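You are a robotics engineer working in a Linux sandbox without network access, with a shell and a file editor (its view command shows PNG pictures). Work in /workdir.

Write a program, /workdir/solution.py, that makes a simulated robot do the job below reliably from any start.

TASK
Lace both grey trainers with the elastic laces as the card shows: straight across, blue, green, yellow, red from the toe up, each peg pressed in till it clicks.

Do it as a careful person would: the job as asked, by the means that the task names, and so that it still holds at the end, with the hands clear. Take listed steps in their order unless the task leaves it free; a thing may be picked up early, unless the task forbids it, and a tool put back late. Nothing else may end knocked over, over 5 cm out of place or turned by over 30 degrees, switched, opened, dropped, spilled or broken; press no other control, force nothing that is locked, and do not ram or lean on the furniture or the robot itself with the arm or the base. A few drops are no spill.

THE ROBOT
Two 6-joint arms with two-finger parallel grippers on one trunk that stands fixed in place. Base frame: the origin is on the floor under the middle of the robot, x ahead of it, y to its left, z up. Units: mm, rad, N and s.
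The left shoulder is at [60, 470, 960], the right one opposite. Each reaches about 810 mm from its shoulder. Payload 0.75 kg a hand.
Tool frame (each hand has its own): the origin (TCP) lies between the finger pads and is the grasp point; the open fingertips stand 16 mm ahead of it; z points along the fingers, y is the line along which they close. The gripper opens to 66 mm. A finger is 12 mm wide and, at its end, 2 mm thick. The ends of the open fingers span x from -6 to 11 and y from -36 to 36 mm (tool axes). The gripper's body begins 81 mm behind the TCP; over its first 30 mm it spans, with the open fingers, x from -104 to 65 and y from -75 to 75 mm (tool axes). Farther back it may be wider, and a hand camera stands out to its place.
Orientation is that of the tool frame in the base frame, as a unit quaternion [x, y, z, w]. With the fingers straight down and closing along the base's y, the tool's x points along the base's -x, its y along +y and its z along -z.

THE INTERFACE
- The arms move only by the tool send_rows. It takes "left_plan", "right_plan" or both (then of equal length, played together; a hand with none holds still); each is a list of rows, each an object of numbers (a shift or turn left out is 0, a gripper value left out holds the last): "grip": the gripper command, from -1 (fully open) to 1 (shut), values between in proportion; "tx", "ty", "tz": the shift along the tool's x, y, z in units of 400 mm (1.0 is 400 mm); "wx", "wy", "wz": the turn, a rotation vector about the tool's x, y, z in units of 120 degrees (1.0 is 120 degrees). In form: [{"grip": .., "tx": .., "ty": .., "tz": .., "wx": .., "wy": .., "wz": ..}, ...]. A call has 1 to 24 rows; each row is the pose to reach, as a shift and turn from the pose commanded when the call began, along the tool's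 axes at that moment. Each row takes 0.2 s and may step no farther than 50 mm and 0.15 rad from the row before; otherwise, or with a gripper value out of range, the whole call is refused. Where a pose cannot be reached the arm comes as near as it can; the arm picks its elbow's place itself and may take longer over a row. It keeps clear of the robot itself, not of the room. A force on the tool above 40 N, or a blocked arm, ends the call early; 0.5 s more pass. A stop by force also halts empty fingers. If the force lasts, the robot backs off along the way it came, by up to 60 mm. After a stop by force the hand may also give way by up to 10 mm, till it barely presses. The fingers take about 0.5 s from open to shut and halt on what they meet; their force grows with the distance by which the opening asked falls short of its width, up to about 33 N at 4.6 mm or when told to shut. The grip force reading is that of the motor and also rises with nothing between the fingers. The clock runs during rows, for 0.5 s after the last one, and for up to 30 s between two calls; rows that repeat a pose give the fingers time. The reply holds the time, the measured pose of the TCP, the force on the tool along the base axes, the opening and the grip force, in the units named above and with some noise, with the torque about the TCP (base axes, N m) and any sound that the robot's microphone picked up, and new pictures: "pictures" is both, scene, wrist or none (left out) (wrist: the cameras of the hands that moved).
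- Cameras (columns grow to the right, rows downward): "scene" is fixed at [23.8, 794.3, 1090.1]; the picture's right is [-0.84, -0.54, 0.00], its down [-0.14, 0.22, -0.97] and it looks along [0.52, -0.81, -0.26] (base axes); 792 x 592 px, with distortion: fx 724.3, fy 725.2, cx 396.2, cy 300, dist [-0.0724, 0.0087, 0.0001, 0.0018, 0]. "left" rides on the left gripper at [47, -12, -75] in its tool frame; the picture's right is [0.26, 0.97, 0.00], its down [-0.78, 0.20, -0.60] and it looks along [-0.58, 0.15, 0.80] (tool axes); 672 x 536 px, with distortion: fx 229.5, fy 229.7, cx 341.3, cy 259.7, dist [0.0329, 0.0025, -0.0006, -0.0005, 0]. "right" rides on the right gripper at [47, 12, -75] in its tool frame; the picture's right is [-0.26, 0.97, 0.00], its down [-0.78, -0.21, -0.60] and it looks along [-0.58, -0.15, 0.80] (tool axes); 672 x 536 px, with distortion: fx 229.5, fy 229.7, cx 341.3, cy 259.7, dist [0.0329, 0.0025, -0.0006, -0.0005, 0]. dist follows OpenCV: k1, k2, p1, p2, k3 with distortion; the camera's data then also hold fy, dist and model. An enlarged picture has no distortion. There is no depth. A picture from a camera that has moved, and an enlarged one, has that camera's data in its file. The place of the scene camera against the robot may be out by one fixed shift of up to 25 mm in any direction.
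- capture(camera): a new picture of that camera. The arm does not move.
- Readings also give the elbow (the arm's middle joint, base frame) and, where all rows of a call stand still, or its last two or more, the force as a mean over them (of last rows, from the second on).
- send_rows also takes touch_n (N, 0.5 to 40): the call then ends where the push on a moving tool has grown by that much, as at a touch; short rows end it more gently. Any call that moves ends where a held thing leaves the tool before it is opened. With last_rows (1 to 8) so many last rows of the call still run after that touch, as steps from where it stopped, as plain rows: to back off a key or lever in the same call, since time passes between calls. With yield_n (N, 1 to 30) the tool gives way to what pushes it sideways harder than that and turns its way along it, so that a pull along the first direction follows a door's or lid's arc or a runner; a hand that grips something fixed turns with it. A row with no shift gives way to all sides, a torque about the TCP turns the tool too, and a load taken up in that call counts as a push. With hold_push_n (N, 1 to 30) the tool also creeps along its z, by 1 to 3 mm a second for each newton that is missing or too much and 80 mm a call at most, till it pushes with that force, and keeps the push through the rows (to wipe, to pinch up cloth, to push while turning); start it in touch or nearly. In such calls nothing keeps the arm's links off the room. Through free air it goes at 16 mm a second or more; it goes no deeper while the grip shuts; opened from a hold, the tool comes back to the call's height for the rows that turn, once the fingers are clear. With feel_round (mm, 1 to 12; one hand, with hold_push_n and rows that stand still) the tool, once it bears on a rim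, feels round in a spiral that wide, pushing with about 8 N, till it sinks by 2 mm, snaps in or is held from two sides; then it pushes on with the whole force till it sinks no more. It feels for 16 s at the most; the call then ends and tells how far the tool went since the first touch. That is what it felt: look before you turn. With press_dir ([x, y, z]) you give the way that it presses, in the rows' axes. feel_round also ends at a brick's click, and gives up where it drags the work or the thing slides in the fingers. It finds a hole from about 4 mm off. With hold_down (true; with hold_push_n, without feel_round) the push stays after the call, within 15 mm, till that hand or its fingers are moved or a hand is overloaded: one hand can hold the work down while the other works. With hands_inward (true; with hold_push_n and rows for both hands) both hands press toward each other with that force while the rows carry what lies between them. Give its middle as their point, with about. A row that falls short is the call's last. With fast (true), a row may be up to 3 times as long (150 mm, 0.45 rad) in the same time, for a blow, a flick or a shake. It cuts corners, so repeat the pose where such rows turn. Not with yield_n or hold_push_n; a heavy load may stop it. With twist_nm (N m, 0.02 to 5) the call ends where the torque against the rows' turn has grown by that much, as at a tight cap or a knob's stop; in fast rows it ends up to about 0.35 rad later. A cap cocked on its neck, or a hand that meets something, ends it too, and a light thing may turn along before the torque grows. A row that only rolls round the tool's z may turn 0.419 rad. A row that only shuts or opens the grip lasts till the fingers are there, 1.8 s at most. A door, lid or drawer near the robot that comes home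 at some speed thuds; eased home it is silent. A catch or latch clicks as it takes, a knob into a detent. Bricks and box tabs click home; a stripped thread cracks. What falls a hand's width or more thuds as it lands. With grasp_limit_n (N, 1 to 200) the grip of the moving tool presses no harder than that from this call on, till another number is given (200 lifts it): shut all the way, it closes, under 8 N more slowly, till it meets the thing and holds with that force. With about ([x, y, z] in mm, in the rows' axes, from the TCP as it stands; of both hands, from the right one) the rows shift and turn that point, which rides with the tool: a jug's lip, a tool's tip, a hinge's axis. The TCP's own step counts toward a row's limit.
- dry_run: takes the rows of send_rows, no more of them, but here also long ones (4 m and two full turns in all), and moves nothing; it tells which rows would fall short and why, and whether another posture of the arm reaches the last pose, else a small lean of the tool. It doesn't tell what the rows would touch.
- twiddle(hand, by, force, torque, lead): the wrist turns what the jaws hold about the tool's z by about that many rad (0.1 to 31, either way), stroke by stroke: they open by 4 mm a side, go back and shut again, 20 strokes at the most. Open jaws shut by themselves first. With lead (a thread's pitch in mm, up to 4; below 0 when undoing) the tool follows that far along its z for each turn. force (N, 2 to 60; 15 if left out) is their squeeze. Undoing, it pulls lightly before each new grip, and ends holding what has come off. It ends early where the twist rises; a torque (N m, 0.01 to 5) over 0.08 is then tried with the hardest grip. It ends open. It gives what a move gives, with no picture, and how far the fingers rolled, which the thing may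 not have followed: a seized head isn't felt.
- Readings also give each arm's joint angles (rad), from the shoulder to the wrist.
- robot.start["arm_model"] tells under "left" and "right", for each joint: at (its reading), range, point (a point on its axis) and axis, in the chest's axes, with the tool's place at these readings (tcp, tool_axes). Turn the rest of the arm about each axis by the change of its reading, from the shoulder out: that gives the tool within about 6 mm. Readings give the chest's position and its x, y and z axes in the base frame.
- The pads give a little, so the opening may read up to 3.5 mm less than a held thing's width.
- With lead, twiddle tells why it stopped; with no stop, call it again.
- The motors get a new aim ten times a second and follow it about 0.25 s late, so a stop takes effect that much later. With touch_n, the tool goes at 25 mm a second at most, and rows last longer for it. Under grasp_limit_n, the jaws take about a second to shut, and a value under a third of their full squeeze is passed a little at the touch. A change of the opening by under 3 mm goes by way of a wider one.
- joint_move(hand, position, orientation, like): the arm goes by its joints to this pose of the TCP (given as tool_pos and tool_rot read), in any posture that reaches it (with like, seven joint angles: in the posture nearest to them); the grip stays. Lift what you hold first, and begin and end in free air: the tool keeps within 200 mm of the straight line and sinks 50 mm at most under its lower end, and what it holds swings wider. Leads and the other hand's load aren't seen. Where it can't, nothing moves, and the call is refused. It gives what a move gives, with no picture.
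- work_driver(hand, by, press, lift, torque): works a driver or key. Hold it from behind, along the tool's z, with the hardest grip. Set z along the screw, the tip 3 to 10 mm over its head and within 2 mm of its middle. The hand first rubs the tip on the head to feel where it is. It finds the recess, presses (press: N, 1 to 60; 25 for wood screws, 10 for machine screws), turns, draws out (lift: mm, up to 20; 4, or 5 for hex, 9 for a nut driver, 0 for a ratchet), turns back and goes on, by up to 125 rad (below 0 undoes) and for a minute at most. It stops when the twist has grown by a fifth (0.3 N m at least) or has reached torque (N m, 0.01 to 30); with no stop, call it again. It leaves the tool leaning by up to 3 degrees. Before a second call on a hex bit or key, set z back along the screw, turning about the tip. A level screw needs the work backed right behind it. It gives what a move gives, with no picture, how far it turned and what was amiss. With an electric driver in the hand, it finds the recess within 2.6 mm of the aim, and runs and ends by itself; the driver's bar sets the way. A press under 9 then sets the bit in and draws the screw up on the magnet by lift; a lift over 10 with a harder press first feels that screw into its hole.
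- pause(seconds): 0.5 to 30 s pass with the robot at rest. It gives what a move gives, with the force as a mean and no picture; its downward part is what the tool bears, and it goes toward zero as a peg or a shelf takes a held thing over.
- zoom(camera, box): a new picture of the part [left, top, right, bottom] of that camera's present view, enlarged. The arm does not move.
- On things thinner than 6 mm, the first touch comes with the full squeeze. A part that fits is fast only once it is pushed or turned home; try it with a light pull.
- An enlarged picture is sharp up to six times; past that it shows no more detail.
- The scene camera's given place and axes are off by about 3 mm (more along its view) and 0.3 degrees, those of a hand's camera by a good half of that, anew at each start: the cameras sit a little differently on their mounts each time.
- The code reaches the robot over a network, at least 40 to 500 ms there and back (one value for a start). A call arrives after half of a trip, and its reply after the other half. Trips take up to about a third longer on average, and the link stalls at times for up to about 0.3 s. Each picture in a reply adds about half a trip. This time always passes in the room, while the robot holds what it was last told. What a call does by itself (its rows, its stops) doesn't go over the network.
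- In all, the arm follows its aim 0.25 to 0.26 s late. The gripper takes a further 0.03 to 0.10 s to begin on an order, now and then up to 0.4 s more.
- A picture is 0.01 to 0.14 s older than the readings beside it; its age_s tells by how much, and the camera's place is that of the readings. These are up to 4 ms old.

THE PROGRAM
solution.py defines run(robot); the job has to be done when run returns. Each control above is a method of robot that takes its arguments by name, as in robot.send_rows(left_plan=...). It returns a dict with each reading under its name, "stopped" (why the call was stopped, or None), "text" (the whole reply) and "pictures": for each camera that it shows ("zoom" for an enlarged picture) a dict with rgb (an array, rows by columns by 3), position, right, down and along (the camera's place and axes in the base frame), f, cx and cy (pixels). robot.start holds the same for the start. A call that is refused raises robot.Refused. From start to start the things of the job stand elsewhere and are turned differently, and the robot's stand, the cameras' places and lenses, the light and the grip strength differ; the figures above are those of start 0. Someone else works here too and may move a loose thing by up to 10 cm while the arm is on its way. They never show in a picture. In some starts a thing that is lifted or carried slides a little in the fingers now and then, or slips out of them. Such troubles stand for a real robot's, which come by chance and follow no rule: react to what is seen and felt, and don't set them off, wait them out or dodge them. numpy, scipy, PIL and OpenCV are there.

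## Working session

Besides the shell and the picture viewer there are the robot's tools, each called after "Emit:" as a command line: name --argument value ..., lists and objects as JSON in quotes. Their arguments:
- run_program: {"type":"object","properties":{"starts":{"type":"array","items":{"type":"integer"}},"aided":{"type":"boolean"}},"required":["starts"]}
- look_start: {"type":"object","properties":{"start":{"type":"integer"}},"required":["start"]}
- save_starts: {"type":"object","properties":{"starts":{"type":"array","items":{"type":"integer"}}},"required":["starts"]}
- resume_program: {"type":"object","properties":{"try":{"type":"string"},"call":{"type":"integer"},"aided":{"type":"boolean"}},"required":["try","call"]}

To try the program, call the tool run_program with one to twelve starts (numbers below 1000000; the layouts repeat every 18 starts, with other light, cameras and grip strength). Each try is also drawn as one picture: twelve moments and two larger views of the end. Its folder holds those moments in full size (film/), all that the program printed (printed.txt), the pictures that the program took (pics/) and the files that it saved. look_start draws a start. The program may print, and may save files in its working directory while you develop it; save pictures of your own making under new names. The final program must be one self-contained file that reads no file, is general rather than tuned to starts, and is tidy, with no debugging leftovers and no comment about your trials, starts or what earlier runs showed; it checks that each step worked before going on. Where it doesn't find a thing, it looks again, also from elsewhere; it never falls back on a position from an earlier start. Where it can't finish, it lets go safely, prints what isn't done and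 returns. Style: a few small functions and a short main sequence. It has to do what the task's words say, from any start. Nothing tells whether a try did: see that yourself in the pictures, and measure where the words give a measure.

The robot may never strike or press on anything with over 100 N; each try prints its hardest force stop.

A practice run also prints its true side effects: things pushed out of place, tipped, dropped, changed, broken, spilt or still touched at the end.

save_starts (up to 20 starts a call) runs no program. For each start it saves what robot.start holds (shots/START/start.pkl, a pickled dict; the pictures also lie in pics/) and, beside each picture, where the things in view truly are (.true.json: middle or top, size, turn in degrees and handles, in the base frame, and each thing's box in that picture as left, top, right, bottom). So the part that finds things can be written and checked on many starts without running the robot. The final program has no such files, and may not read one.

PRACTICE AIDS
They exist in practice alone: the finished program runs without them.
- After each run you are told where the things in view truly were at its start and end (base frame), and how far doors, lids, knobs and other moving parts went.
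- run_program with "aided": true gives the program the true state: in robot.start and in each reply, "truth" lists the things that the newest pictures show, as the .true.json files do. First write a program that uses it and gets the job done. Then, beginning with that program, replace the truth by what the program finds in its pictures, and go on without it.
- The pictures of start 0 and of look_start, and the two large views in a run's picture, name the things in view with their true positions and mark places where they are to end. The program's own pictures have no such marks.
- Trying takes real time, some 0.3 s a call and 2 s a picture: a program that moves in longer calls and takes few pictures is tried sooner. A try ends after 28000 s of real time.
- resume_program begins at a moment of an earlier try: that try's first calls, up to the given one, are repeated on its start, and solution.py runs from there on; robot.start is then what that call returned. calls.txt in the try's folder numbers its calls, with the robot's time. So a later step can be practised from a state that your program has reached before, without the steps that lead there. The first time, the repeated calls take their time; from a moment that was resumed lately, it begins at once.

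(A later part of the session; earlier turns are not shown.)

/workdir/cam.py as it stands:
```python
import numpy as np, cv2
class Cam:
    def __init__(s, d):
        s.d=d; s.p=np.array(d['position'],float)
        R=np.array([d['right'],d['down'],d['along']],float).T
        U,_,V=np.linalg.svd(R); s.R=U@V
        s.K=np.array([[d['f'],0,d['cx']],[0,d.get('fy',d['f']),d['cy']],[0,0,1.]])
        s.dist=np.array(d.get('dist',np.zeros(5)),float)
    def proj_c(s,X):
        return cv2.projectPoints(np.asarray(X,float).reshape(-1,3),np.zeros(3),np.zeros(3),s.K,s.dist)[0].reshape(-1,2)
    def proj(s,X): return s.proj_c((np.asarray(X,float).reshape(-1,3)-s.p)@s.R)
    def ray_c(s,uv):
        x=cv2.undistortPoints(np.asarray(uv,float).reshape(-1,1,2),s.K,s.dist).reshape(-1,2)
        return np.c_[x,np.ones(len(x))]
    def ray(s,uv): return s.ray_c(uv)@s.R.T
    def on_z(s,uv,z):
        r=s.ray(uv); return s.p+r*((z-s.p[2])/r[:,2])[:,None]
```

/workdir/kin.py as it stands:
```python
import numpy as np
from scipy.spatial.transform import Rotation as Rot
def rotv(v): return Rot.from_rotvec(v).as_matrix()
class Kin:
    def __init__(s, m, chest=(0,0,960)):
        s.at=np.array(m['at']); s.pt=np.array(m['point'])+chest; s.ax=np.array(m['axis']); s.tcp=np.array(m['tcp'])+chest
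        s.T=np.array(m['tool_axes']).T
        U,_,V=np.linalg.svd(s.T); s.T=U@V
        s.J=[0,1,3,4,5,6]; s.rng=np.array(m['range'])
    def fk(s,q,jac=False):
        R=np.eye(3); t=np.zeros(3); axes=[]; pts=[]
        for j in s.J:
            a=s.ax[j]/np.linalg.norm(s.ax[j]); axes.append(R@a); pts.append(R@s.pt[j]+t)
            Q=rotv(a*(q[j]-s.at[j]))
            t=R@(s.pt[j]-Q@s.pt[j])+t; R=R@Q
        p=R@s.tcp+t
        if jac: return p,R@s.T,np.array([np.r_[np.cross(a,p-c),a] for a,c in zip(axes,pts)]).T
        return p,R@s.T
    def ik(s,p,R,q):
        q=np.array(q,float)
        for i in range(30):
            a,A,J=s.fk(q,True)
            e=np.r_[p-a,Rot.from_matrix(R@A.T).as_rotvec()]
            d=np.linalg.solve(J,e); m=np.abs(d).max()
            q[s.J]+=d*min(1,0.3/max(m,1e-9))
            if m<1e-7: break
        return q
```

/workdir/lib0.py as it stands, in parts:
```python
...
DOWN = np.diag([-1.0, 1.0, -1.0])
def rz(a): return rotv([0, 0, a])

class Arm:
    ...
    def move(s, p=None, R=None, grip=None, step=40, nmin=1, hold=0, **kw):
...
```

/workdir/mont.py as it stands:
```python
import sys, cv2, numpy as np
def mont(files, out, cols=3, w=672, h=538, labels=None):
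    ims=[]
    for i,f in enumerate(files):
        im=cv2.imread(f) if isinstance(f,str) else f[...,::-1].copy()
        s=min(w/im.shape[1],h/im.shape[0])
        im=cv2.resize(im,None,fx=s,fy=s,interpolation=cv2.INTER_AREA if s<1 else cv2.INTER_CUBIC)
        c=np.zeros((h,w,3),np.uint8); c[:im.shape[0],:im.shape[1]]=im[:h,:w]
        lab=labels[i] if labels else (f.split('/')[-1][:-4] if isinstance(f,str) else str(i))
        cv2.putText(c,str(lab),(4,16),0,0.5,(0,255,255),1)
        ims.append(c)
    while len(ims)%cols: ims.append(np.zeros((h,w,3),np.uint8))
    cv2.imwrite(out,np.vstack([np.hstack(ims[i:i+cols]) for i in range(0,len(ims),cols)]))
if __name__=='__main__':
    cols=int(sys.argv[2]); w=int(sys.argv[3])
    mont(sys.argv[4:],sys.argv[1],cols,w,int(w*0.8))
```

View /workdir/v/a.png

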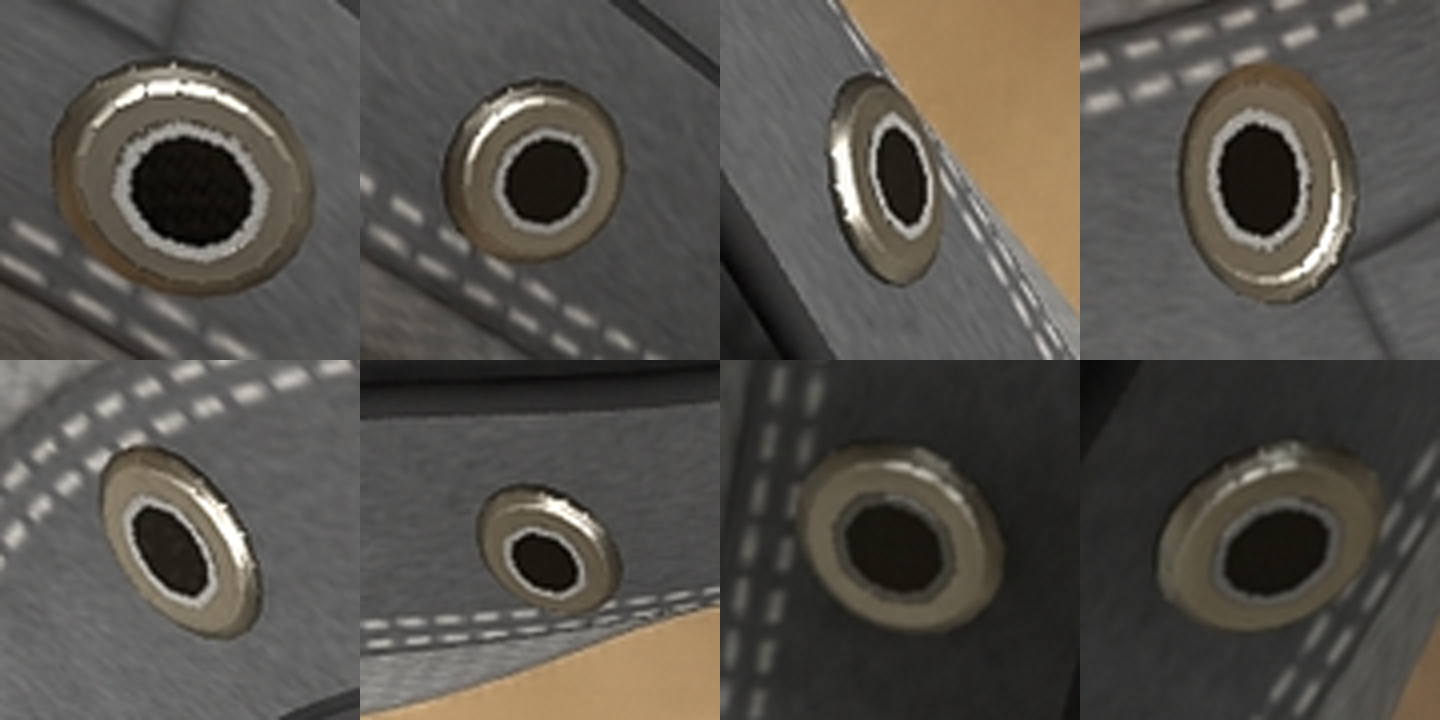

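```bash
cd /workdir; cat > eye.py <<'EOF'
import numpy as np, cv2
from scipy.ndimage import map_coordinates
def sample(img, pts):
    pts = np.asarray(pts, np.float32)
    return map_coordinates(img, [pts[..., 1], pts[..., 0]], order=1, mode='nearest')
ANG = np.linspace(0, 2*np.pi, 32, endpoint=False); CIRC = np.c_[np.cos(ANG), np.sin(ANG)]
def dark_discs(rgb, rmin=1.2, rmax=40):
    """dark ellipses ringed by something lighter: (centre, 2x2 shape, contrast)"""
    g = np.log(cv2.GaussianBlur(rgb.astype(np.float32).mean(2), (0, 0), 0.6) + 8)
    found = []
    for level in np.arange(np.log(22), np.log(130), 0.13):
        n, lab, st, cen = cv2.connectedComponentsWithStats((g < level).astype(np.uint8), connectivity=4)
        for i in np.flatnonzero((st[:, 4] > 2 * rmin**2) & (st[:, 4] < 3.2 * rmax**2) & (st[:, 4] > 0.4 * st[:, 2] * st[:, 3])):
            x, y, w, h, a = st[i]
            if i == 0 or any(np.hypot(*(cen[i] - f[0])) < max(2, 0.5 * min(w, h)) for f in found): continue
            pts = np.argwhere(lab[y:y+h, x:x+w] == i)[:, ::-1]
            ev, V = np.linalg.eigh(np.cov(pts.T, bias=True) + np.eye(2) / 12)
            if ev[0] < 0.06 * ev[1] or a < 0.88 * 4 * np.pi * np.sqrt(ev.prod()): continue
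            e = fit_disc(g, cen[i], V * 2 * np.sqrt(ev))
            if e is not None: found.append(e)
    return found
def fit_disc(g, c, A):
    rs = np.linspace(0.3, 1.7, 29)
    for _ in range(3):
        prof = np.exp(sample(g, c + rs[None, :, None] * (CIRC @ A.T)[:, None, :]))
        lo = np.median(prof[:, :4]); hi = np.median(prof[:, 19:27], axis=1)
        if np.percentile(hi, 15) < 1.45 * lo: return None
        th = lo + 0.5 * (np.minimum(hi, np.median(hi)) - lo)
        k = np.clip((prof > th[:, None]).argmax(1), 1, len(rs) - 1); j = np.arange(len(k))
        r = rs[k - 1] + (rs[1] - rs[0]) * np.clip((th - prof[j, k - 1]) / (prof[j, k] - prof[j, k - 1] + 1e-6), 0, 1)
        (ex, ey), (a, b), t = cv2.fitEllipse((c + r[:, None] * (CIRC @ A.T)).astype(np.float32))
        if not (0.5 < a <= b < 200): return None
        t = np.radians(t); c = np.array([ex, ey]); A = np.array([[np.cos(t), -np.sin(t)], [np.sin(t), np.cos(t)]]) * [a / 2, b / 2]
    if r.std() > 0.05 + 0.25 / a: return None
    return c, A, np.median(hi) / lo
EOF
cat > t1.py <<'EOF'
import pickle,time
from eye import *; from mont import mont
m,log=pickle.load(open('runs/005_start0/log.pkl','rb'))
ims=[];dets=[]
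t=time.time()
for side,cp,cR,r,z in log:
    im=z['pictures']['zoom']['rgb'].copy()
    d=dark_discs(im,2.5); dets.append(d)
    for c,A,k in d:
        cv2.polylines(im,[((c+2.6*CIRC@A.T)).astype(np.int32)],True,(255,0,0),2)
    ims.append(im)
print(time.time()-t)
pickle.dump(dets,open('v/dets.pkl','wb'))
mont(ims[::2][:20],'v/a.png',5,380,304)
EOF
python3 t1.py
```

```text
2.3388864994049072
```

View /workdir/v/a.png

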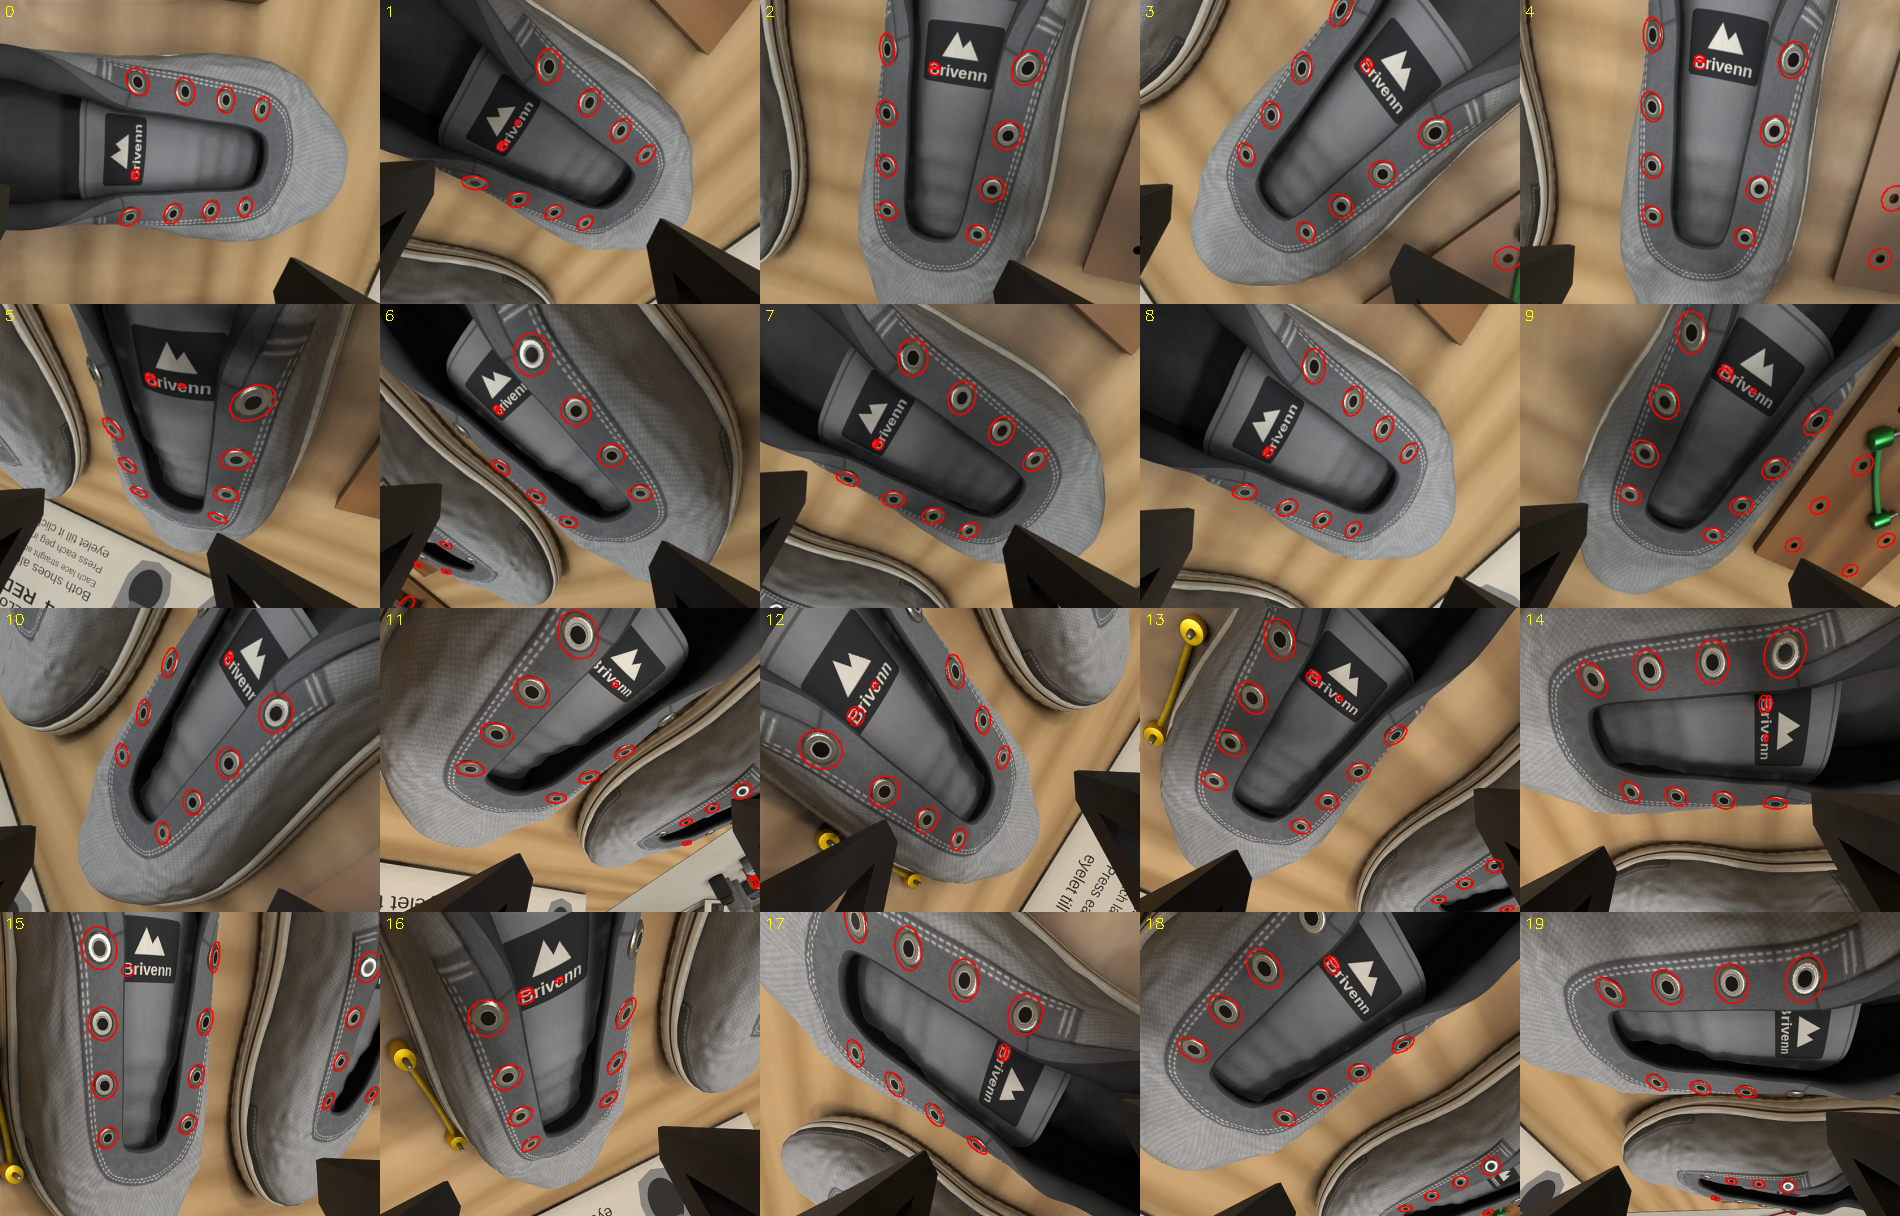

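```bash
cd /workdir; cat > t2.py <<'EOF'
import pickle,time
from eye import *; from cam import *; from kin import *
from scipy.optimize import least_squares
np.set_printoptions(suppress=True,linewidth=200,precision=2)
m,log=pickle.load(open('runs/005_start0/log.pkl','rb'))
dets=pickle.load(open('v/dets.pkl','rb'))
out={}
for side,ref in (('left',0),('right',30)):
    idx=[i for i,l in enumerate(log) if l[0]==side]
    cams={i:Cam(log[i][4]['pictures']['zoom']) for i in idx}
    D={i:[d for d in dets[i] if np.abs(np.linalg.svd(d[1])[1][0]/cams[i].K[0,0])>0.007] for i in idx}
    if side=='left':
        uv=np.array([[262,108],[245,207],[226,99],[211,210],[185,91],[173,214],[138,81],[130,216]])*672/380
        X=np.array([cams[0].on_z(u,z)[0] for u,z in zip(uv,[800,800,806,806,812,812,820,820])])
    else:
        X=out['left'][0]+[-5,-170,0]
    poses={i:np.zeros(6) for i in idx}
    def proj(i,X,po): 
        c=cams[i]; Y=(X-c.p-po[:3])@(rotv(po[3:])@c.R); return Y[:,:2]/Y[:,2:]*c.K[0,0]+c.K[:2,2]
    for it in range(3):
        obs=[]
        for i in idx:
            U=proj(i,X,poses[i])@[1,1j]; V=np.array([d[0] for d in D[i]])@[1,1j]
            best=(0,None)
            for a,b in [(0,5),(1,4),(2,5),(3,4),(0,3),(0,4),(1,5),(2,7),(3,6)]:
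                for v in V:
                    for w in V:
                        s=(w-v)/(U[b]-U[a])
                        if abs(s-1)>0.25: continue
                        W=v+s*(U-U[a]); d=np.abs(W[:,None]-V[None]); sc=np.exp(-(d.min(1)/14)**2).sum()-2*abs(s-1)
                        if sc>best[0]: best=(sc,d)
            if best[0]<4.5: continue
            d=best[1]
            obs+=[(i,k,d[k].argmin()) for k in range(8) if d[k].min()<25]
        used=sorted({o[0] for o in obs})
        def res(x):
            Xs=x[:24].reshape(8,3); r=[]
            for n,i in enumerate(used):
                po=x[24+6*n:30+6*n]; U=proj(i,Xs,po)
                r+=[U[k]-D[i][j][0] for ii,k,j in obs if ii==i]
                r+=[po[:3]/30,po[3:]/0.2]
            return np.concatenate(r)
        s=least_squares(res,np.r_[X.ravel(),np.concatenate([poses[i] for i in used])],loss='soft_l1',f_scale=0.5,x_scale='jac',max_nfev=40)
        X=s.x[:24].reshape(8,3)
        for n,i in enumerate(used): poses[i]=s.x[24+6*n:30+6*n]
        print(side,len(used),len(obs),np.median(np.abs(s.fun)),np.abs(s.fun).max())
    # normals + radius
    N=[]
    for k in range(8):
        def res(x):
            n=np.r_[x[:2],1]; n/=np.linalg.norm(n); a=np.cross(n,[1,0,0]); a/=np.linalg.norm(a); b=np.cross(n,a); r=[]
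            for i,kk,j in obs:
                if kk==k:
                    U=proj(i,X[k]+x[2]*CIRC@np.array([a,b]),poses[i]); U-=U.mean(0); A=D[i][j][1]
                    r.append((np.linalg.norm(U@np.linalg.inv(A).T,axis=1)-1)*np.linalg.norm(U,axis=1))
            return np.concatenate(r)
        s=least_squares(res,[0,0,2.2],loss='soft_l1',f_scale=0.3); n=np.r_[s.x[:2],1]; n/=np.linalg.norm(n); N.append(n)
        print(k,X[k],n,'tilt',np.degrees(np.arccos(n[2])).round(1),'r',s.x[2].round(2),s.fun.std().round(2))
    print('spans',np.linalg.norm(X[::2]-X[1::2],axis=1))
    out[side]=(X,np.array(N),{i:poses[i] for i in used},[(i,k,D[i][j][0]) for i,k,j in obs])
    for i in used[:8]: print(i,poses[i][:3],np.degrees(poses[i][3:]))
pickle.dump(out,open('v/ba0.pkl','wb'))
EOF
time python3 t2.py
```

```text
left 22 169 0.059936000871147144 2.833142508201263
left 22 169 0.03591409237618995 2.8807838831281174
left 22 169 0.03591409237618995 2.8807838831281174
0 [560.39 163.9  813.19] [ 0.3  -0.08  0.95] tilt 18.2 r 2.22 0.16
1 [558.03 113.82 811.99] [ 0.31 -0.01  0.95] tilt 17.9 r 2.21 0.17
2 [536.01 166.88 817.97] [0.23 0.07 0.97] tilt 14.0 r 2.25 0.33
3 [533.71 113.38 816.51] [ 0.2  -0.17  0.96] tilt 15.3 r 2.2 0.28
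4 [511.97 169.09 822.37] [0.25 0.16 0.95] tilt 17.3 r 2.25 0.18
5 [509.71 113.23 820.78] [ 0.2  -0.28  0.94] tilt 20.2 r 2.19 0.27
6 [487.48 171.33 826.6 ] [0.19 0.33 0.92] tilt 22.5 r 2.23 0.27
7 [485.26 113.08 824.42] [ 0.11 -0.55  0.83] tilt 33.7 r 2.18 0.37
spans [50.15 53.56 55.93 58.33]
0 [-0.2   0.67 -4.14] [-0.62 -0.55 -0.22]
1 [4.05 1.47 2.09] [-0.54  0.43  0.17]
2 [ 1.27 -0.05 -1.27] [-0.48 -0.3   0.06]
3 [-0.45 -1.28 -0.15] [ 0.05 -0.08  0.11]
4 [ 2.37 -2.52  0.39] [0.11 0.39 0.09]
5 [-0.34 -0.82 -0.27] [ 0.13 -0.3   0.05]
6 [ 3.09 -1.53  1.34] [-0.14  0.4   0.24]
7 [-2.17  0.17 -3.06] [-0.04 -0.31 -0.09]
right 22 168 0.09964261861149215 1.656820644834795
right 22 168 0.025856052784020804 0.3926279915996699
right 22 168 0.025856280796741512 0.39262712507144215
0 [555.64  -9.9  810.96] [0.28 0.02 0.96] tilt 16.1 r 2.25 0.1
1 [557.54 -60.5  813.62] [0.27 0.1  0.96] tilt 16.9 r 2.31 0.16
2 [530.96  -9.06 815.08] [0.17 0.19 0.97] tilt 14.5 r 2.24 0.1
3 [532.81 -63.14 817.97] [ 0.19 -0.07  0.98] tilt 11.8 r 2.34 0.15
4 [506.64  -8.53 818.92] [0.58 0.71 0.39] tilt 67.1 r 2.23 1.25
5 [508.36 -64.98 822.11] [ 0.24 -0.14  0.96] tilt 16.0 r 2.36 0.2
6 [481.88  -7.99 821.96] [-0.91  0.37  0.17] tilt 80.1 r -0.0 0.0
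7 [483.49 -66.86 825.91] [ 0.19 -0.31  0.93] tilt 21.5 r 2.35 0.42
spans [50.7  54.19 56.57 59.03]
22 [ 4.29 -0.24  5.93] [ 0.51 -0.14 -1.69]
23 [-1.4  -0.21  1.03] [0.91 0.43 0.38]
24 [ 7.48 -5.77  4.51] [ 0.31 -0.35 -2.14]
25 [ 2.68 -0.46  4.55] [ 0.9  -0.16 -1.14]
26 [-1.92  2.59 -1.3 ] [0.75 0.73 0.76]
27 [-3.33 -1.15 -7.45] [0.11 1.44 0.36]
28 [-2.13  2.08 -1.07] [0.88 0.57 0.8 ]
29 [ -3.45  -2.63 -11.78] [-0.29  1.65  0.17]
real	0m9.518s
user	0m17.039s
sys	0m0.146s
```

```bash
cd /workdir; cat > t3.py <<'EOF'
import pickle
from cam import *; from kin import *
from scipy.optimize import least_squares
np.set_printoptions(suppress=True,linewidth=200,precision=2)
m,log=pickle.load(open('runs/005_start0/log.pkl','rb'))
ba=pickle.load(open('v/ba0.pkl','rb'))
for side in ('left','right'):
    X,N,poses,obs=ba[side]; K=Kin(m[side]); C=X.mean(0)
    data=[]; prev=np.array(m[side]['at'])
    for i,po in poses.items():
        z=log[i][4]; c=Cam(z['pictures']['zoom']); q=np.array(z[side+'_joint angles'])
        p=np.array(z[side+'_tool_pos']); 
        fp,fR,J=K.fk(q,True)
        # gravity torque proxies
        wr=fp-200*fR[:,2]; el=np.array(z[side+'_elbow'])
        def tq(j,pt): return (np.cross(J[3:,j],pt-fp)+J[:3,j])[2]/1000
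        hand=fp-110*fR[:,2]
        tau=np.array([0,tq(1,el)*1.8+tq(1,wr)*1.2+tq(1,hand),tq(2,wr)*1.2+tq(2,hand),tq(3,hand),tq(4,hand),0])*9.8
        Rc=rotv(po[3:])@c.R
        data.append(dict(c=c,q=q,fp=fp,fR=fR,J=J,tau=tau,Rc=Rc,Cc=(C-c.p-po[:3])@Rc,sg=np.sign(q-prev)[K.J],loc=(fR.T@(c.p-fp),fR.T@c.R)))
        prev=q
    print(side,'cam in tool',np.mean([d['loc'][0] for d in data],0),np.std([d['loc'][0] for d in data],0))
    for name,use in [('none',[]),('off',['o']),('off+cam',['o','c']),('off+cam+flex',['o','c','f']),('off+cam+flex+back',['o','c','f','b']),('off+cam+flex+gain',['o','c','f','g']),('all',['o','c','f','g','b'])]:
        def res(x,pr=True):
            r=[]; P={k:(x[7+6*n:13+6*n] if k in use else np.zeros(6)) for n,k in enumerate('ocfbg')}
            for d in data:
                dq=P['o']+P['f']*d['tau']+P['b']*d['sg']+P['g']*(d['q']-np.array(m[side]['at']))[K.J]
                q=d['q'].copy(); q[K.J]+=dq; p,R=K.fk(q)
                cp=p+R@(d['loc'][0]+P['c'][:3]); cR=R@rotv(P['c'][3:])@d['loc'][1]
                r.append(np.r_[(cR@(d['Cc']*(1+x[6]))+cp-C-x[:3]),Rot.from_matrix(rotv(x[3:6]).T@cR@d['Rc'].T).as_rotvec()*200])
            r=np.array(r)
            if not pr: return r,P
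            return np.r_[r.ravel()/0.4,x[7:13]/0.04,x[13:16]/2,x[16:19]/0.004,x[19:25]/0.01,x[25:31]/0.01,x[31:37]/0.02]
        s=least_squares(res,np.zeros(37),x_scale='jac'); r,P=res(s.x,False)
        print(name,'rms mm',r[:,:3].std(0),'deg',np.degrees(r[:,3:].std(0)/200),'shift',s.x[:3],np.degrees(s.x[3:6]),'scale',round(s.x[6],4))
        if name in('off','all','off+cam+flex'): print('   ',{k:(v*1000 if k!='c' else v*[1,1,1,1e3,1e3,1e3]).round(1).tolist() for k,v in P.items() if k in use})
EOF
time python3 t3.py
```

```text
Traceback (most recent call last):
  File "/workdir/t3.py", line 11, in <module>
    z=log[i][4]; c=Cam(z['pictures']['zoom']); q=np.array(z[side+'_joint angles'])
                                                          ~^^^^^^^^^^^^^^^^^^^^^^
KeyError: 'left_joint angles'

real	0m0.601s
user	0m0.567s
sys	0m0.113s
```

```bash
cd /workdir; sed -i "s/z=log\[i\]\[4\]; c=Cam(z\['pictures'\]\['zoom'\]);/c=Cam(log[i][4]['pictures']['zoom']); z=log[i][3];/" t3.py; python3 -c "
import pickle
m,log=pickle.load(open('runs/005_start0/log.pkl','rb'))
print(log[0][4].keys()); print(log[0][4]['text'])
for l in log[:4]: print(l[3]['pictures']['left']['position'],l[4]['pictures']['zoom']['position'])
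"; time python3 t3.py
```

```text
dict_keys(['stopped', 'text', '3.38 times; it has an f, cx and cy of its own', 'pictures'])
3.38 times; it has an f, cx and cy of its own
[ 419.5  153.8 1036.4] [ 419.7  153.8 1036.3]
[441.1 197.2 906.6] [440.7 197.2 906. ]
[438.2 180.5 976.5] [438.4 180.6 976.7]
[489.1 120.2 971.9] [489.2 120.1 972. ]
left cam in tool [ 47.21 -12.14 -74.83] [0.55 0.39 0.54]
none rms mm [6.73 1.43 2.93] deg [0.44 0.46 0.16] shift [ 0.81  0.72 -1.11] [ 0.34 -0.03 -0.01] scale 0.0043
off rms mm [6.67 0.98 2.73] deg [0.34 0.23 0.24] shift [ -2.69   2.89 -24.99] [0.94 1.64 1.49] scale 0.0108
    {'o': [-0.6, 34.4, 12.7, 4.1, -19.2, 25.4]}
off+cam rms mm [6.35 1.27 2.84] deg [0.31 0.21 0.25] shift [ -2.59   2.27 -30.13] [1.24 1.8  1.45] scale -0.0062
off+cam+flex rms mm [6.28 1.25 2.87] deg [0.3  0.18 0.2 ] shift [ -8.88   5.56 -41.31] [1.92 2.98 1.43] scale -0.009
    {'o': [0.7, 30.3, 28.4, 3.8, -20.0, 25.5], 'c': [-1.6, -0.4, 5.3, 0.3, -4.7, -0.5], 'f': [-0.0, -1.6, 0.8, -20.7, -16.3, 0.0]}
off+cam+flex+back rms mm [5.78 1.44 2.99] deg [0.35 0.26 0.23] shift [ -9.5    3.95 -54.88] [2.24 3.81 1.47] scale -0.0178
off+cam+flex+gain rms mm [4.88 1.65 2.5 ] deg [0.42 0.38 0.3 ] shift [-26.93 -14.02 -57.39] [ 3.19  4.4  -1.4 ] scale -0.2127
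all rms mm [4.48 1.71 2.47] deg [0.43 0.43 0.24] shift [-28.64 -13.84 -61.9 ] [ 3.42  4.69 -1.59] scale -0.2291
    {'o': [-0.4, 279.2, 42.8, 0.1, -140.4, 15.8], 'c': [-11.2, 2.6, -7.0, 3.7, -7.8, -0.7], 'f': [0.0, -0.9, 12.3, -34.5, -12.4, -0.0], 'b': [-1.2, 2.2, 2.8, -8.6, -0.9, 4.8], 'g': [-194.5, -221.1, -187.6, 43.6, -74.0, -4.7]}
right cam in tool [ 46.79  12.48 -76.12] [0.69 0.69 0.85]
none rms mm [4.84 5.39 7.25] deg [0.39 0.61 0.86] shift [-0.62 -2.21  2.83] [-0.62 -0.48  0.32] scale -0.0168
off rms mm [0.49 0.55 0.34] deg [0.07 0.05 0.09] shift [-6.5  15.36 -3.53] [ 2.89  1.79 -0.57] scale 0.016
    {'o': [0.0, 4.4, 1.7, 75.7, -21.6, 0.2]}
off+cam rms mm [0.19 0.21 0.21] deg [0.05 0.03 0.06] shift [-6.52 14.91 -3.52] [ 2.77  1.92 -0.58] scale 0.0102
off+cam+flex rms mm [0.19 0.21 0.21] deg [0.05 0.03 0.06] shift [-6.77 14.68 -5.13] [ 2.68  2.01 -0.59] scale 0.0102
    {'o': [0.0, 7.5, 1.7, 74.5, -20.1, 1.3], 'c': [-1.3, -0.4, 0.4, -1.3, 0.4, -0.1], 'f': [-0.0, -0.0, -0.1, -1.4, -0.2, 0.0]}
off+cam+flex+back rms mm [0.19 0.21 0.19] deg [0.05 0.04 0.06] shift [-6.74 14.75 -5.29] [ 2.69  2.02 -0.59] scale 0.0104
off+cam+flex+gain rms mm [0.19 0.2  0.2 ] deg [0.04 0.03 0.06] shift [-7.47 14.32 -6.94] [ 2.54  2.14 -0.56] scale 0.0081
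all rms mm [0.18 0.19 0.17] deg [0.04 0.03 0.06] shift [-7.54 14.25 -7.64] [ 2.5   2.18 -0.57] scale 0.0087
    {'o': [0.0, 10.6, 11.1, 74.7, -20.6, 1.0], 'c': [-1.4, -0.5, 0.5, -1.2, 0.3, -0.0], 'f': [0.0, -0.1, 1.2, -0.8, -4.5, 0.0], 'b': [-0.0, 0.2, -0.0, -0.0, -0.4, -0.0], 'g': [-1.2, -3.4, -1.7, -2.3, 1.7, -0.0]}
real	0m33.114s
user	0m33.108s
sys	0m0.089s
```

```bash
cd /workdir; python3 -c "
import pickle,numpy as np
np.set_printoptions(suppress=True,linewidth=200,precision=1)
ba=pickle.load(open('v/ba0.pkl','rb'))
for i,p in ba['left'][2].items(): print(i,p[:3],np.degrees(p[3:]),[k for ii,k,u in ba['left'][3] if ii==i])
"
```

```text
0 [-0.2  0.7 -4.1] [-0.6 -0.6 -0.2] [0, 1, 2, 3, 4, 5, 6, 7]
1 [4.1 1.5 2.1] [-0.5  0.4  0.2] [0, 1, 2, 3, 4, 5, 6]
2 [ 1.3 -0.  -1.3] [-0.5 -0.3  0.1] [0, 1, 2, 3, 4, 5, 6, 7]
3 [-0.5 -1.3 -0.2] [ 0.1 -0.1  0.1] [0, 1, 2, 3, 4, 5, 6, 7]
4 [ 2.4 -2.5  0.4] [0.1 0.4 0.1] [0, 1, 2, 3, 4, 5, 6, 7]
5 [-0.3 -0.8 -0.3] [ 0.1 -0.3  0.1] [0, 1, 2, 3, 4, 5, 6, 7]
6 [ 3.1 -1.5  1.3] [-0.1  0.4  0.2] [0, 1, 2, 3, 4, 5, 6, 7]
7 [-2.2  0.2 -3.1] [-0.  -0.3 -0.1] [0, 1, 2, 3, 4, 5, 6, 7]
8 [ 0.9 -3.5 -0.2] [ 0.1  0.  -0.1] [0, 1, 2, 3, 4, 5, 6, 7]
9 [-1.  -0.2 -2.2] [-0.1 -0.2  0. ] [0, 1, 2, 3, 4, 5, 6, 7]
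10 [3.8 2.4 1.3] [-0.6  0.5  0.2] [0, 1, 2, 3, 4, 5, 6]
11 [ 0.3 -2.2 -1.7] [-0.1 -0.2 -0. ] [0, 1, 2, 3, 4, 5, 6, 7]
12 [-18.1   4.    7.5] [-0.9  1.  -0.1] [2, 3, 4, 5, 6, 7]
13 [-1.   2.  -1.7] [-0.8 -0.5 -0.1] [0, 1, 2, 3, 4, 5, 6, 7]
14 [ 1.3 -1.7 -0.1] [ 0.1 -0.2  0.1] [0, 1, 2, 3, 4, 5, 6, 7]
15 [-18.6   7.1   7.6] [-1.7  1.  -0.5] [2, 3, 4, 5, 6, 7]
16 [ 0.8  0.5 -2.8] [-0.8 -0.3 -0.1] [0, 1, 2, 3, 4, 5, 6, 7]
17 [ 2.8 -1.2 -0.8] [-0.1 -0.1  0.2] [0, 1, 2, 3, 4, 5, 6, 7]
18 [-1.5 -1.1 -1.3] [-0.1 -0.6 -0.1] [0, 1, 2, 3, 4, 5, 6, 7]
19 [ 1.9 -0.2 -0.6] [-0.5  0.1  0.2] [0, 1, 2, 3, 4, 5, 6, 7]
20 [ 6.9 -1.1  2.7] [0.  0.7 0.2] [0, 1, 2, 3, 4, 5, 6]
21 [ 1.4 -0.2 -1.1] [-0.6 -0.3  0.1] [0, 1, 2, 3, 4, 5, 6, 7]
```

```bash
cd /workdir
cat > exp.py <<'EOF'
def run(robot):
    log = []
    A = Arm(robot, 'left'); A.cR = DOWN.copy()
    S = Cam(robot.start['pictures']['scene'])
    P = np.array([330., 330, 960])
    v = P + [0, 0, 80] - S.p; az = np.arctan2(v[1], v[0])
    def zoom(cam, name, X, h):
        uv = cam.proj(X)[0]
        z = robot.zoom(camera=name, box=[int(uv[0] - h * 1.25), int(uv[1] - h), int(uv[0] + h * 1.25), int(uv[1] + h)])
        log.append((A.r, z))
    for yaw, g in ((az, -1), (az + np.pi / 2, -1), (az, 0.4)):
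        A.move(P + [0, 0, 20], rz(yaw) @ DOWN, grip=g, hold=3)
        print(A.p, A.w)
        zoom(S, 'scene', A.p + [0, 0, 90], 130)
        A.move(P + [0, 0, 120], rz(yaw) @ DOWN, grip=g, hold=3)
        zoom(S, 'scene', A.p + [0, 0, 10], 55)
    A.move(P, DOWN, grip=-1)
    C = np.array([396., 298, 746])
    for yaw, lean in ((0.0, 0.0), (-1.4, 0.0), (0.2, 0.6), (-1.4, 0.6)):
        R = rz(yaw) @ rotv([0, -lean, 0]) @ DOWN
        r = A.move(C + [0, 0, 12] - R[:, 2] * 25, R, pictures='wrist')
        zoom(Cam(r['pictures']['left']), 'left', C, 45)
    pickle.dump(log, open('log.pkl', 'wb'))
EOF
cat lib0.py kin.py cam.py exp.py > solution.py
```

```text
(no output)
```

Emit:
run_program --starts '[0]'

```text
start 0: the program crashed; ended at 9 s after 6 calls; force stops 0; side effects: none; picture: runs/006_start0/film.png
truly, at the start (base frame, mm): blue elastic lace middle [446.0, 368.0, 744.0]; blue lace peg middle [440.0, 340.0, 746.0], turned 69.0 degrees; blue lace peg middle [458.0, 393.0, 746.0], turned -107.0 degrees; blue elastic lace middle [472.0, -139.0, 747.0]; blue lace peg middle [496.0, -154.0, 746.0], turned 150.0 degrees; blue lace peg middle [445.0, -137.0, 746.0], turned -9.0 degrees; green elastic lace middle [496.0, 265.0, 756.0]; green lace peg middle [512.0, 291.0, 758.0], turned -127.0 degrees; green lace peg middle [473.0, 245.0, 758.0], turned 46.0 degrees; green elastic lace middle [407.0, -194.0, 744.0]; green lace peg middle [419.0, -221.0, 746.0], turned 113.0 degrees; green lace peg middle [411.0, -164.0, 746.0], turned -96.0 degrees; yellow elastic lace middle [385.0, 328.0, 748.0]; yellow lace peg middle [378.0, 360.0, 746.0], turned -65.0 degrees; yellow lace peg middle [396.0, 298.0, 746.0], turned 99.0 degrees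; yellow elastic lace middle [554.0, -94.0, 746.0]
truly, at the end (base frame, mm): blue elastic lace middle [446.0, 368.0, 744.0]; blue lace peg middle [440.0, 340.0, 746.0], turned 69.0 degrees; blue lace peg middle [458.0, 393.0, 746.0], turned -107.0 degrees; blue elastic lace middle [472.0, -139.0, 747.0]; blue lace peg middle [496.0, -154.0, 746.0], turned 150.0 degrees; blue lace peg middle [445.0, -137.0, 746.0], turned -9.0 degrees; green elastic lace middle [496.0, 265.0, 756.0]; green lace peg middle [512.0, 291.0, 758.0], turned -127.0 degrees; green lace peg middle [473.0, 245.0, 758.0], turned 46.0 degrees; green elastic lace middle [407.0, -194.0, 744.0]; green lace peg middle [419.0, -221.0, 746.0], turned 113.0 degrees; green lace peg middle [411.0, -164.0, 746.0], turned -96.0 degrees; yellow elastic lace middle [385.0, 328.0, 748.0]; yellow lace peg middle [378.0, 360.0, 746.0], turned -65.0 degrees; yellow lace peg middle [396.0, 298.0, 746.0], turned 99.0 degrees; yellow elastic lace middle [554.0, -94.0, 746.0]
[330.9 329.1 980.6] 66.1
[330.2 329.7 984.4] 66.1
Traceback (most recent call last):
  File "solution.py", line 103, in run
    zoom(S, 'scene', A.p + [0, 0, 90], 130)
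    ~~~~^^^^^^^^^^^^^^^^^^^^^^^^^^^^^^^^^^^
  File "solution.py", line 98, in zoom
    z = robot.zoom(camera=name, box=[int(uv[0] - h * 1.25), int(uv[1] - h), int(uv[0] + h * 1.25), int(uv[1] + h)])
Refused: -3 is not a number from 0 to 592
```

```bash
cd /workdir; sed -i "s/        uv = cam.proj(X)\[0\]/        uv = np.clip(cam.proj(X)[0], [h * 1.25, h], [(791 if name == 'scene' else 671) - h * 1.25, (591 if name == 'scene' else 535) - h])/; s/P = np.array(\[330., 330, 960\])/P = np.array([330., 330, 900])/" exp.py; cat lib0.py kin.py cam.py exp.py > solution.py
```

```text
(no output)
```

Emit:
run_program --starts '[0]'

```text
start 0: the program ran to its end; ended at 32 s after 21 calls; force stops 0; side effects: none; picture: runs/007_start0/film.png
truly, at the start (base frame, mm): blue elastic lace middle [446.0, 368.0, 744.0]; blue lace peg middle [440.0, 340.0, 746.0], turned 69.0 degrees; blue lace peg middle [458.0, 393.0, 746.0], turned -107.0 degrees; blue elastic lace middle [472.0, -139.0, 747.0]; blue lace peg middle [496.0, -154.0, 746.0], turned 150.0 degrees; blue lace peg middle [445.0, -137.0, 746.0], turned -9.0 degrees; green elastic lace middle [496.0, 265.0, 756.0]; green lace peg middle [512.0, 291.0, 758.0], turned -127.0 degrees; green lace peg middle [473.0, 245.0, 758.0], turned 46.0 degrees; green elastic lace middle [407.0, -194.0, 744.0]; green lace peg middle [419.0, -221.0, 746.0], turned 113.0 degrees; green lace peg middle [411.0, -164.0, 746.0], turned -96.0 degrees; yellow elastic lace middle [385.0, 328.0, 748.0]; yellow lace peg middle [378.0, 360.0, 746.0], turned -65.0 degrees; yellow lace peg middle [396.0, 298.0, 746.0], turned 99.0 degrees; yellow elastic lace middle [554.0, -94.0, 746.0]
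truly, at the end (base frame, mm): blue elastic lace middle [446.0, 368.0, 744.0]; blue lace peg middle [440.0, 340.0, 746.0], turned 69.0 degrees; blue lace peg middle [458.0, 393.0, 746.0], turned -107.0 degrees; blue elastic lace middle [472.0, -139.0, 747.0]; blue lace peg middle [496.0, -154.0, 746.0], turned 150.0 degrees; blue lace peg middle [445.0, -137.0, 746.0], turned -9.0 degrees; green elastic lace middle [496.0, 265.0, 756.0]; green lace peg middle [512.0, 291.0, 758.0], turned -127.0 degrees; green lace peg middle [473.0, 245.0, 758.0], turned 46.0 degrees; green elastic lace middle [407.0, -194.0, 744.0]; green lace peg middle [419.0, -221.0, 746.0], turned 113.0 degrees; green lace peg middle [411.0, -164.0, 746.0], turned -96.0 degrees; yellow elastic lace middle [385.0, 328.0, 748.0]; yellow lace peg middle [378.0, 360.0, 746.0], turned -65.0 degrees; yellow lace peg middle [396.0, 298.0, 746.0], turned 99.0 degrees; yellow elastic lace middle [554.0, -94.0, 746.0]
[329.9 329.5 920.9] 66.1
[330.8 329.7 926.3] 66.1
[330.9 330.1 926.1] 19.9
```

```bash
cd /workdir; ls runs/007_start0/pics/*.png; python3 mont.py v/a.png 3 660 $(ls runs/007_start0/pics/*zoom.png | head -6);  python3 mont.py v/b.png 2 672 $(ls runs/007_start0/pics/*zoom.png | tail -4)
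```

```text
runs/007_start0/pics/000_left.png
runs/007_start0/pics/000_right.png
runs/007_start0/pics/000_scene.png
runs/007_start0/pics/002_zoom.png
runs/007_start0/pics/004_zoom.png
runs/007_start0/pics/007_zoom.png
runs/007_start0/pics/010_zoom.png
runs/007_start0/pics/012_zoom.png
runs/007_start0/pics/015_zoom.png
runs/007_start0/pics/017_left.png
runs/007_start0/pics/018_zoom.png
runs/007_start0/pics/019_left.png
runs/007_start0/pics/021_zoom.png
runs/007_start0/pics/022_left.png
runs/007_start0/pics/023_zoom.png
runs/007_start0/pics/024_left.png
runs/007_start0/pics/026_zoom.png
```

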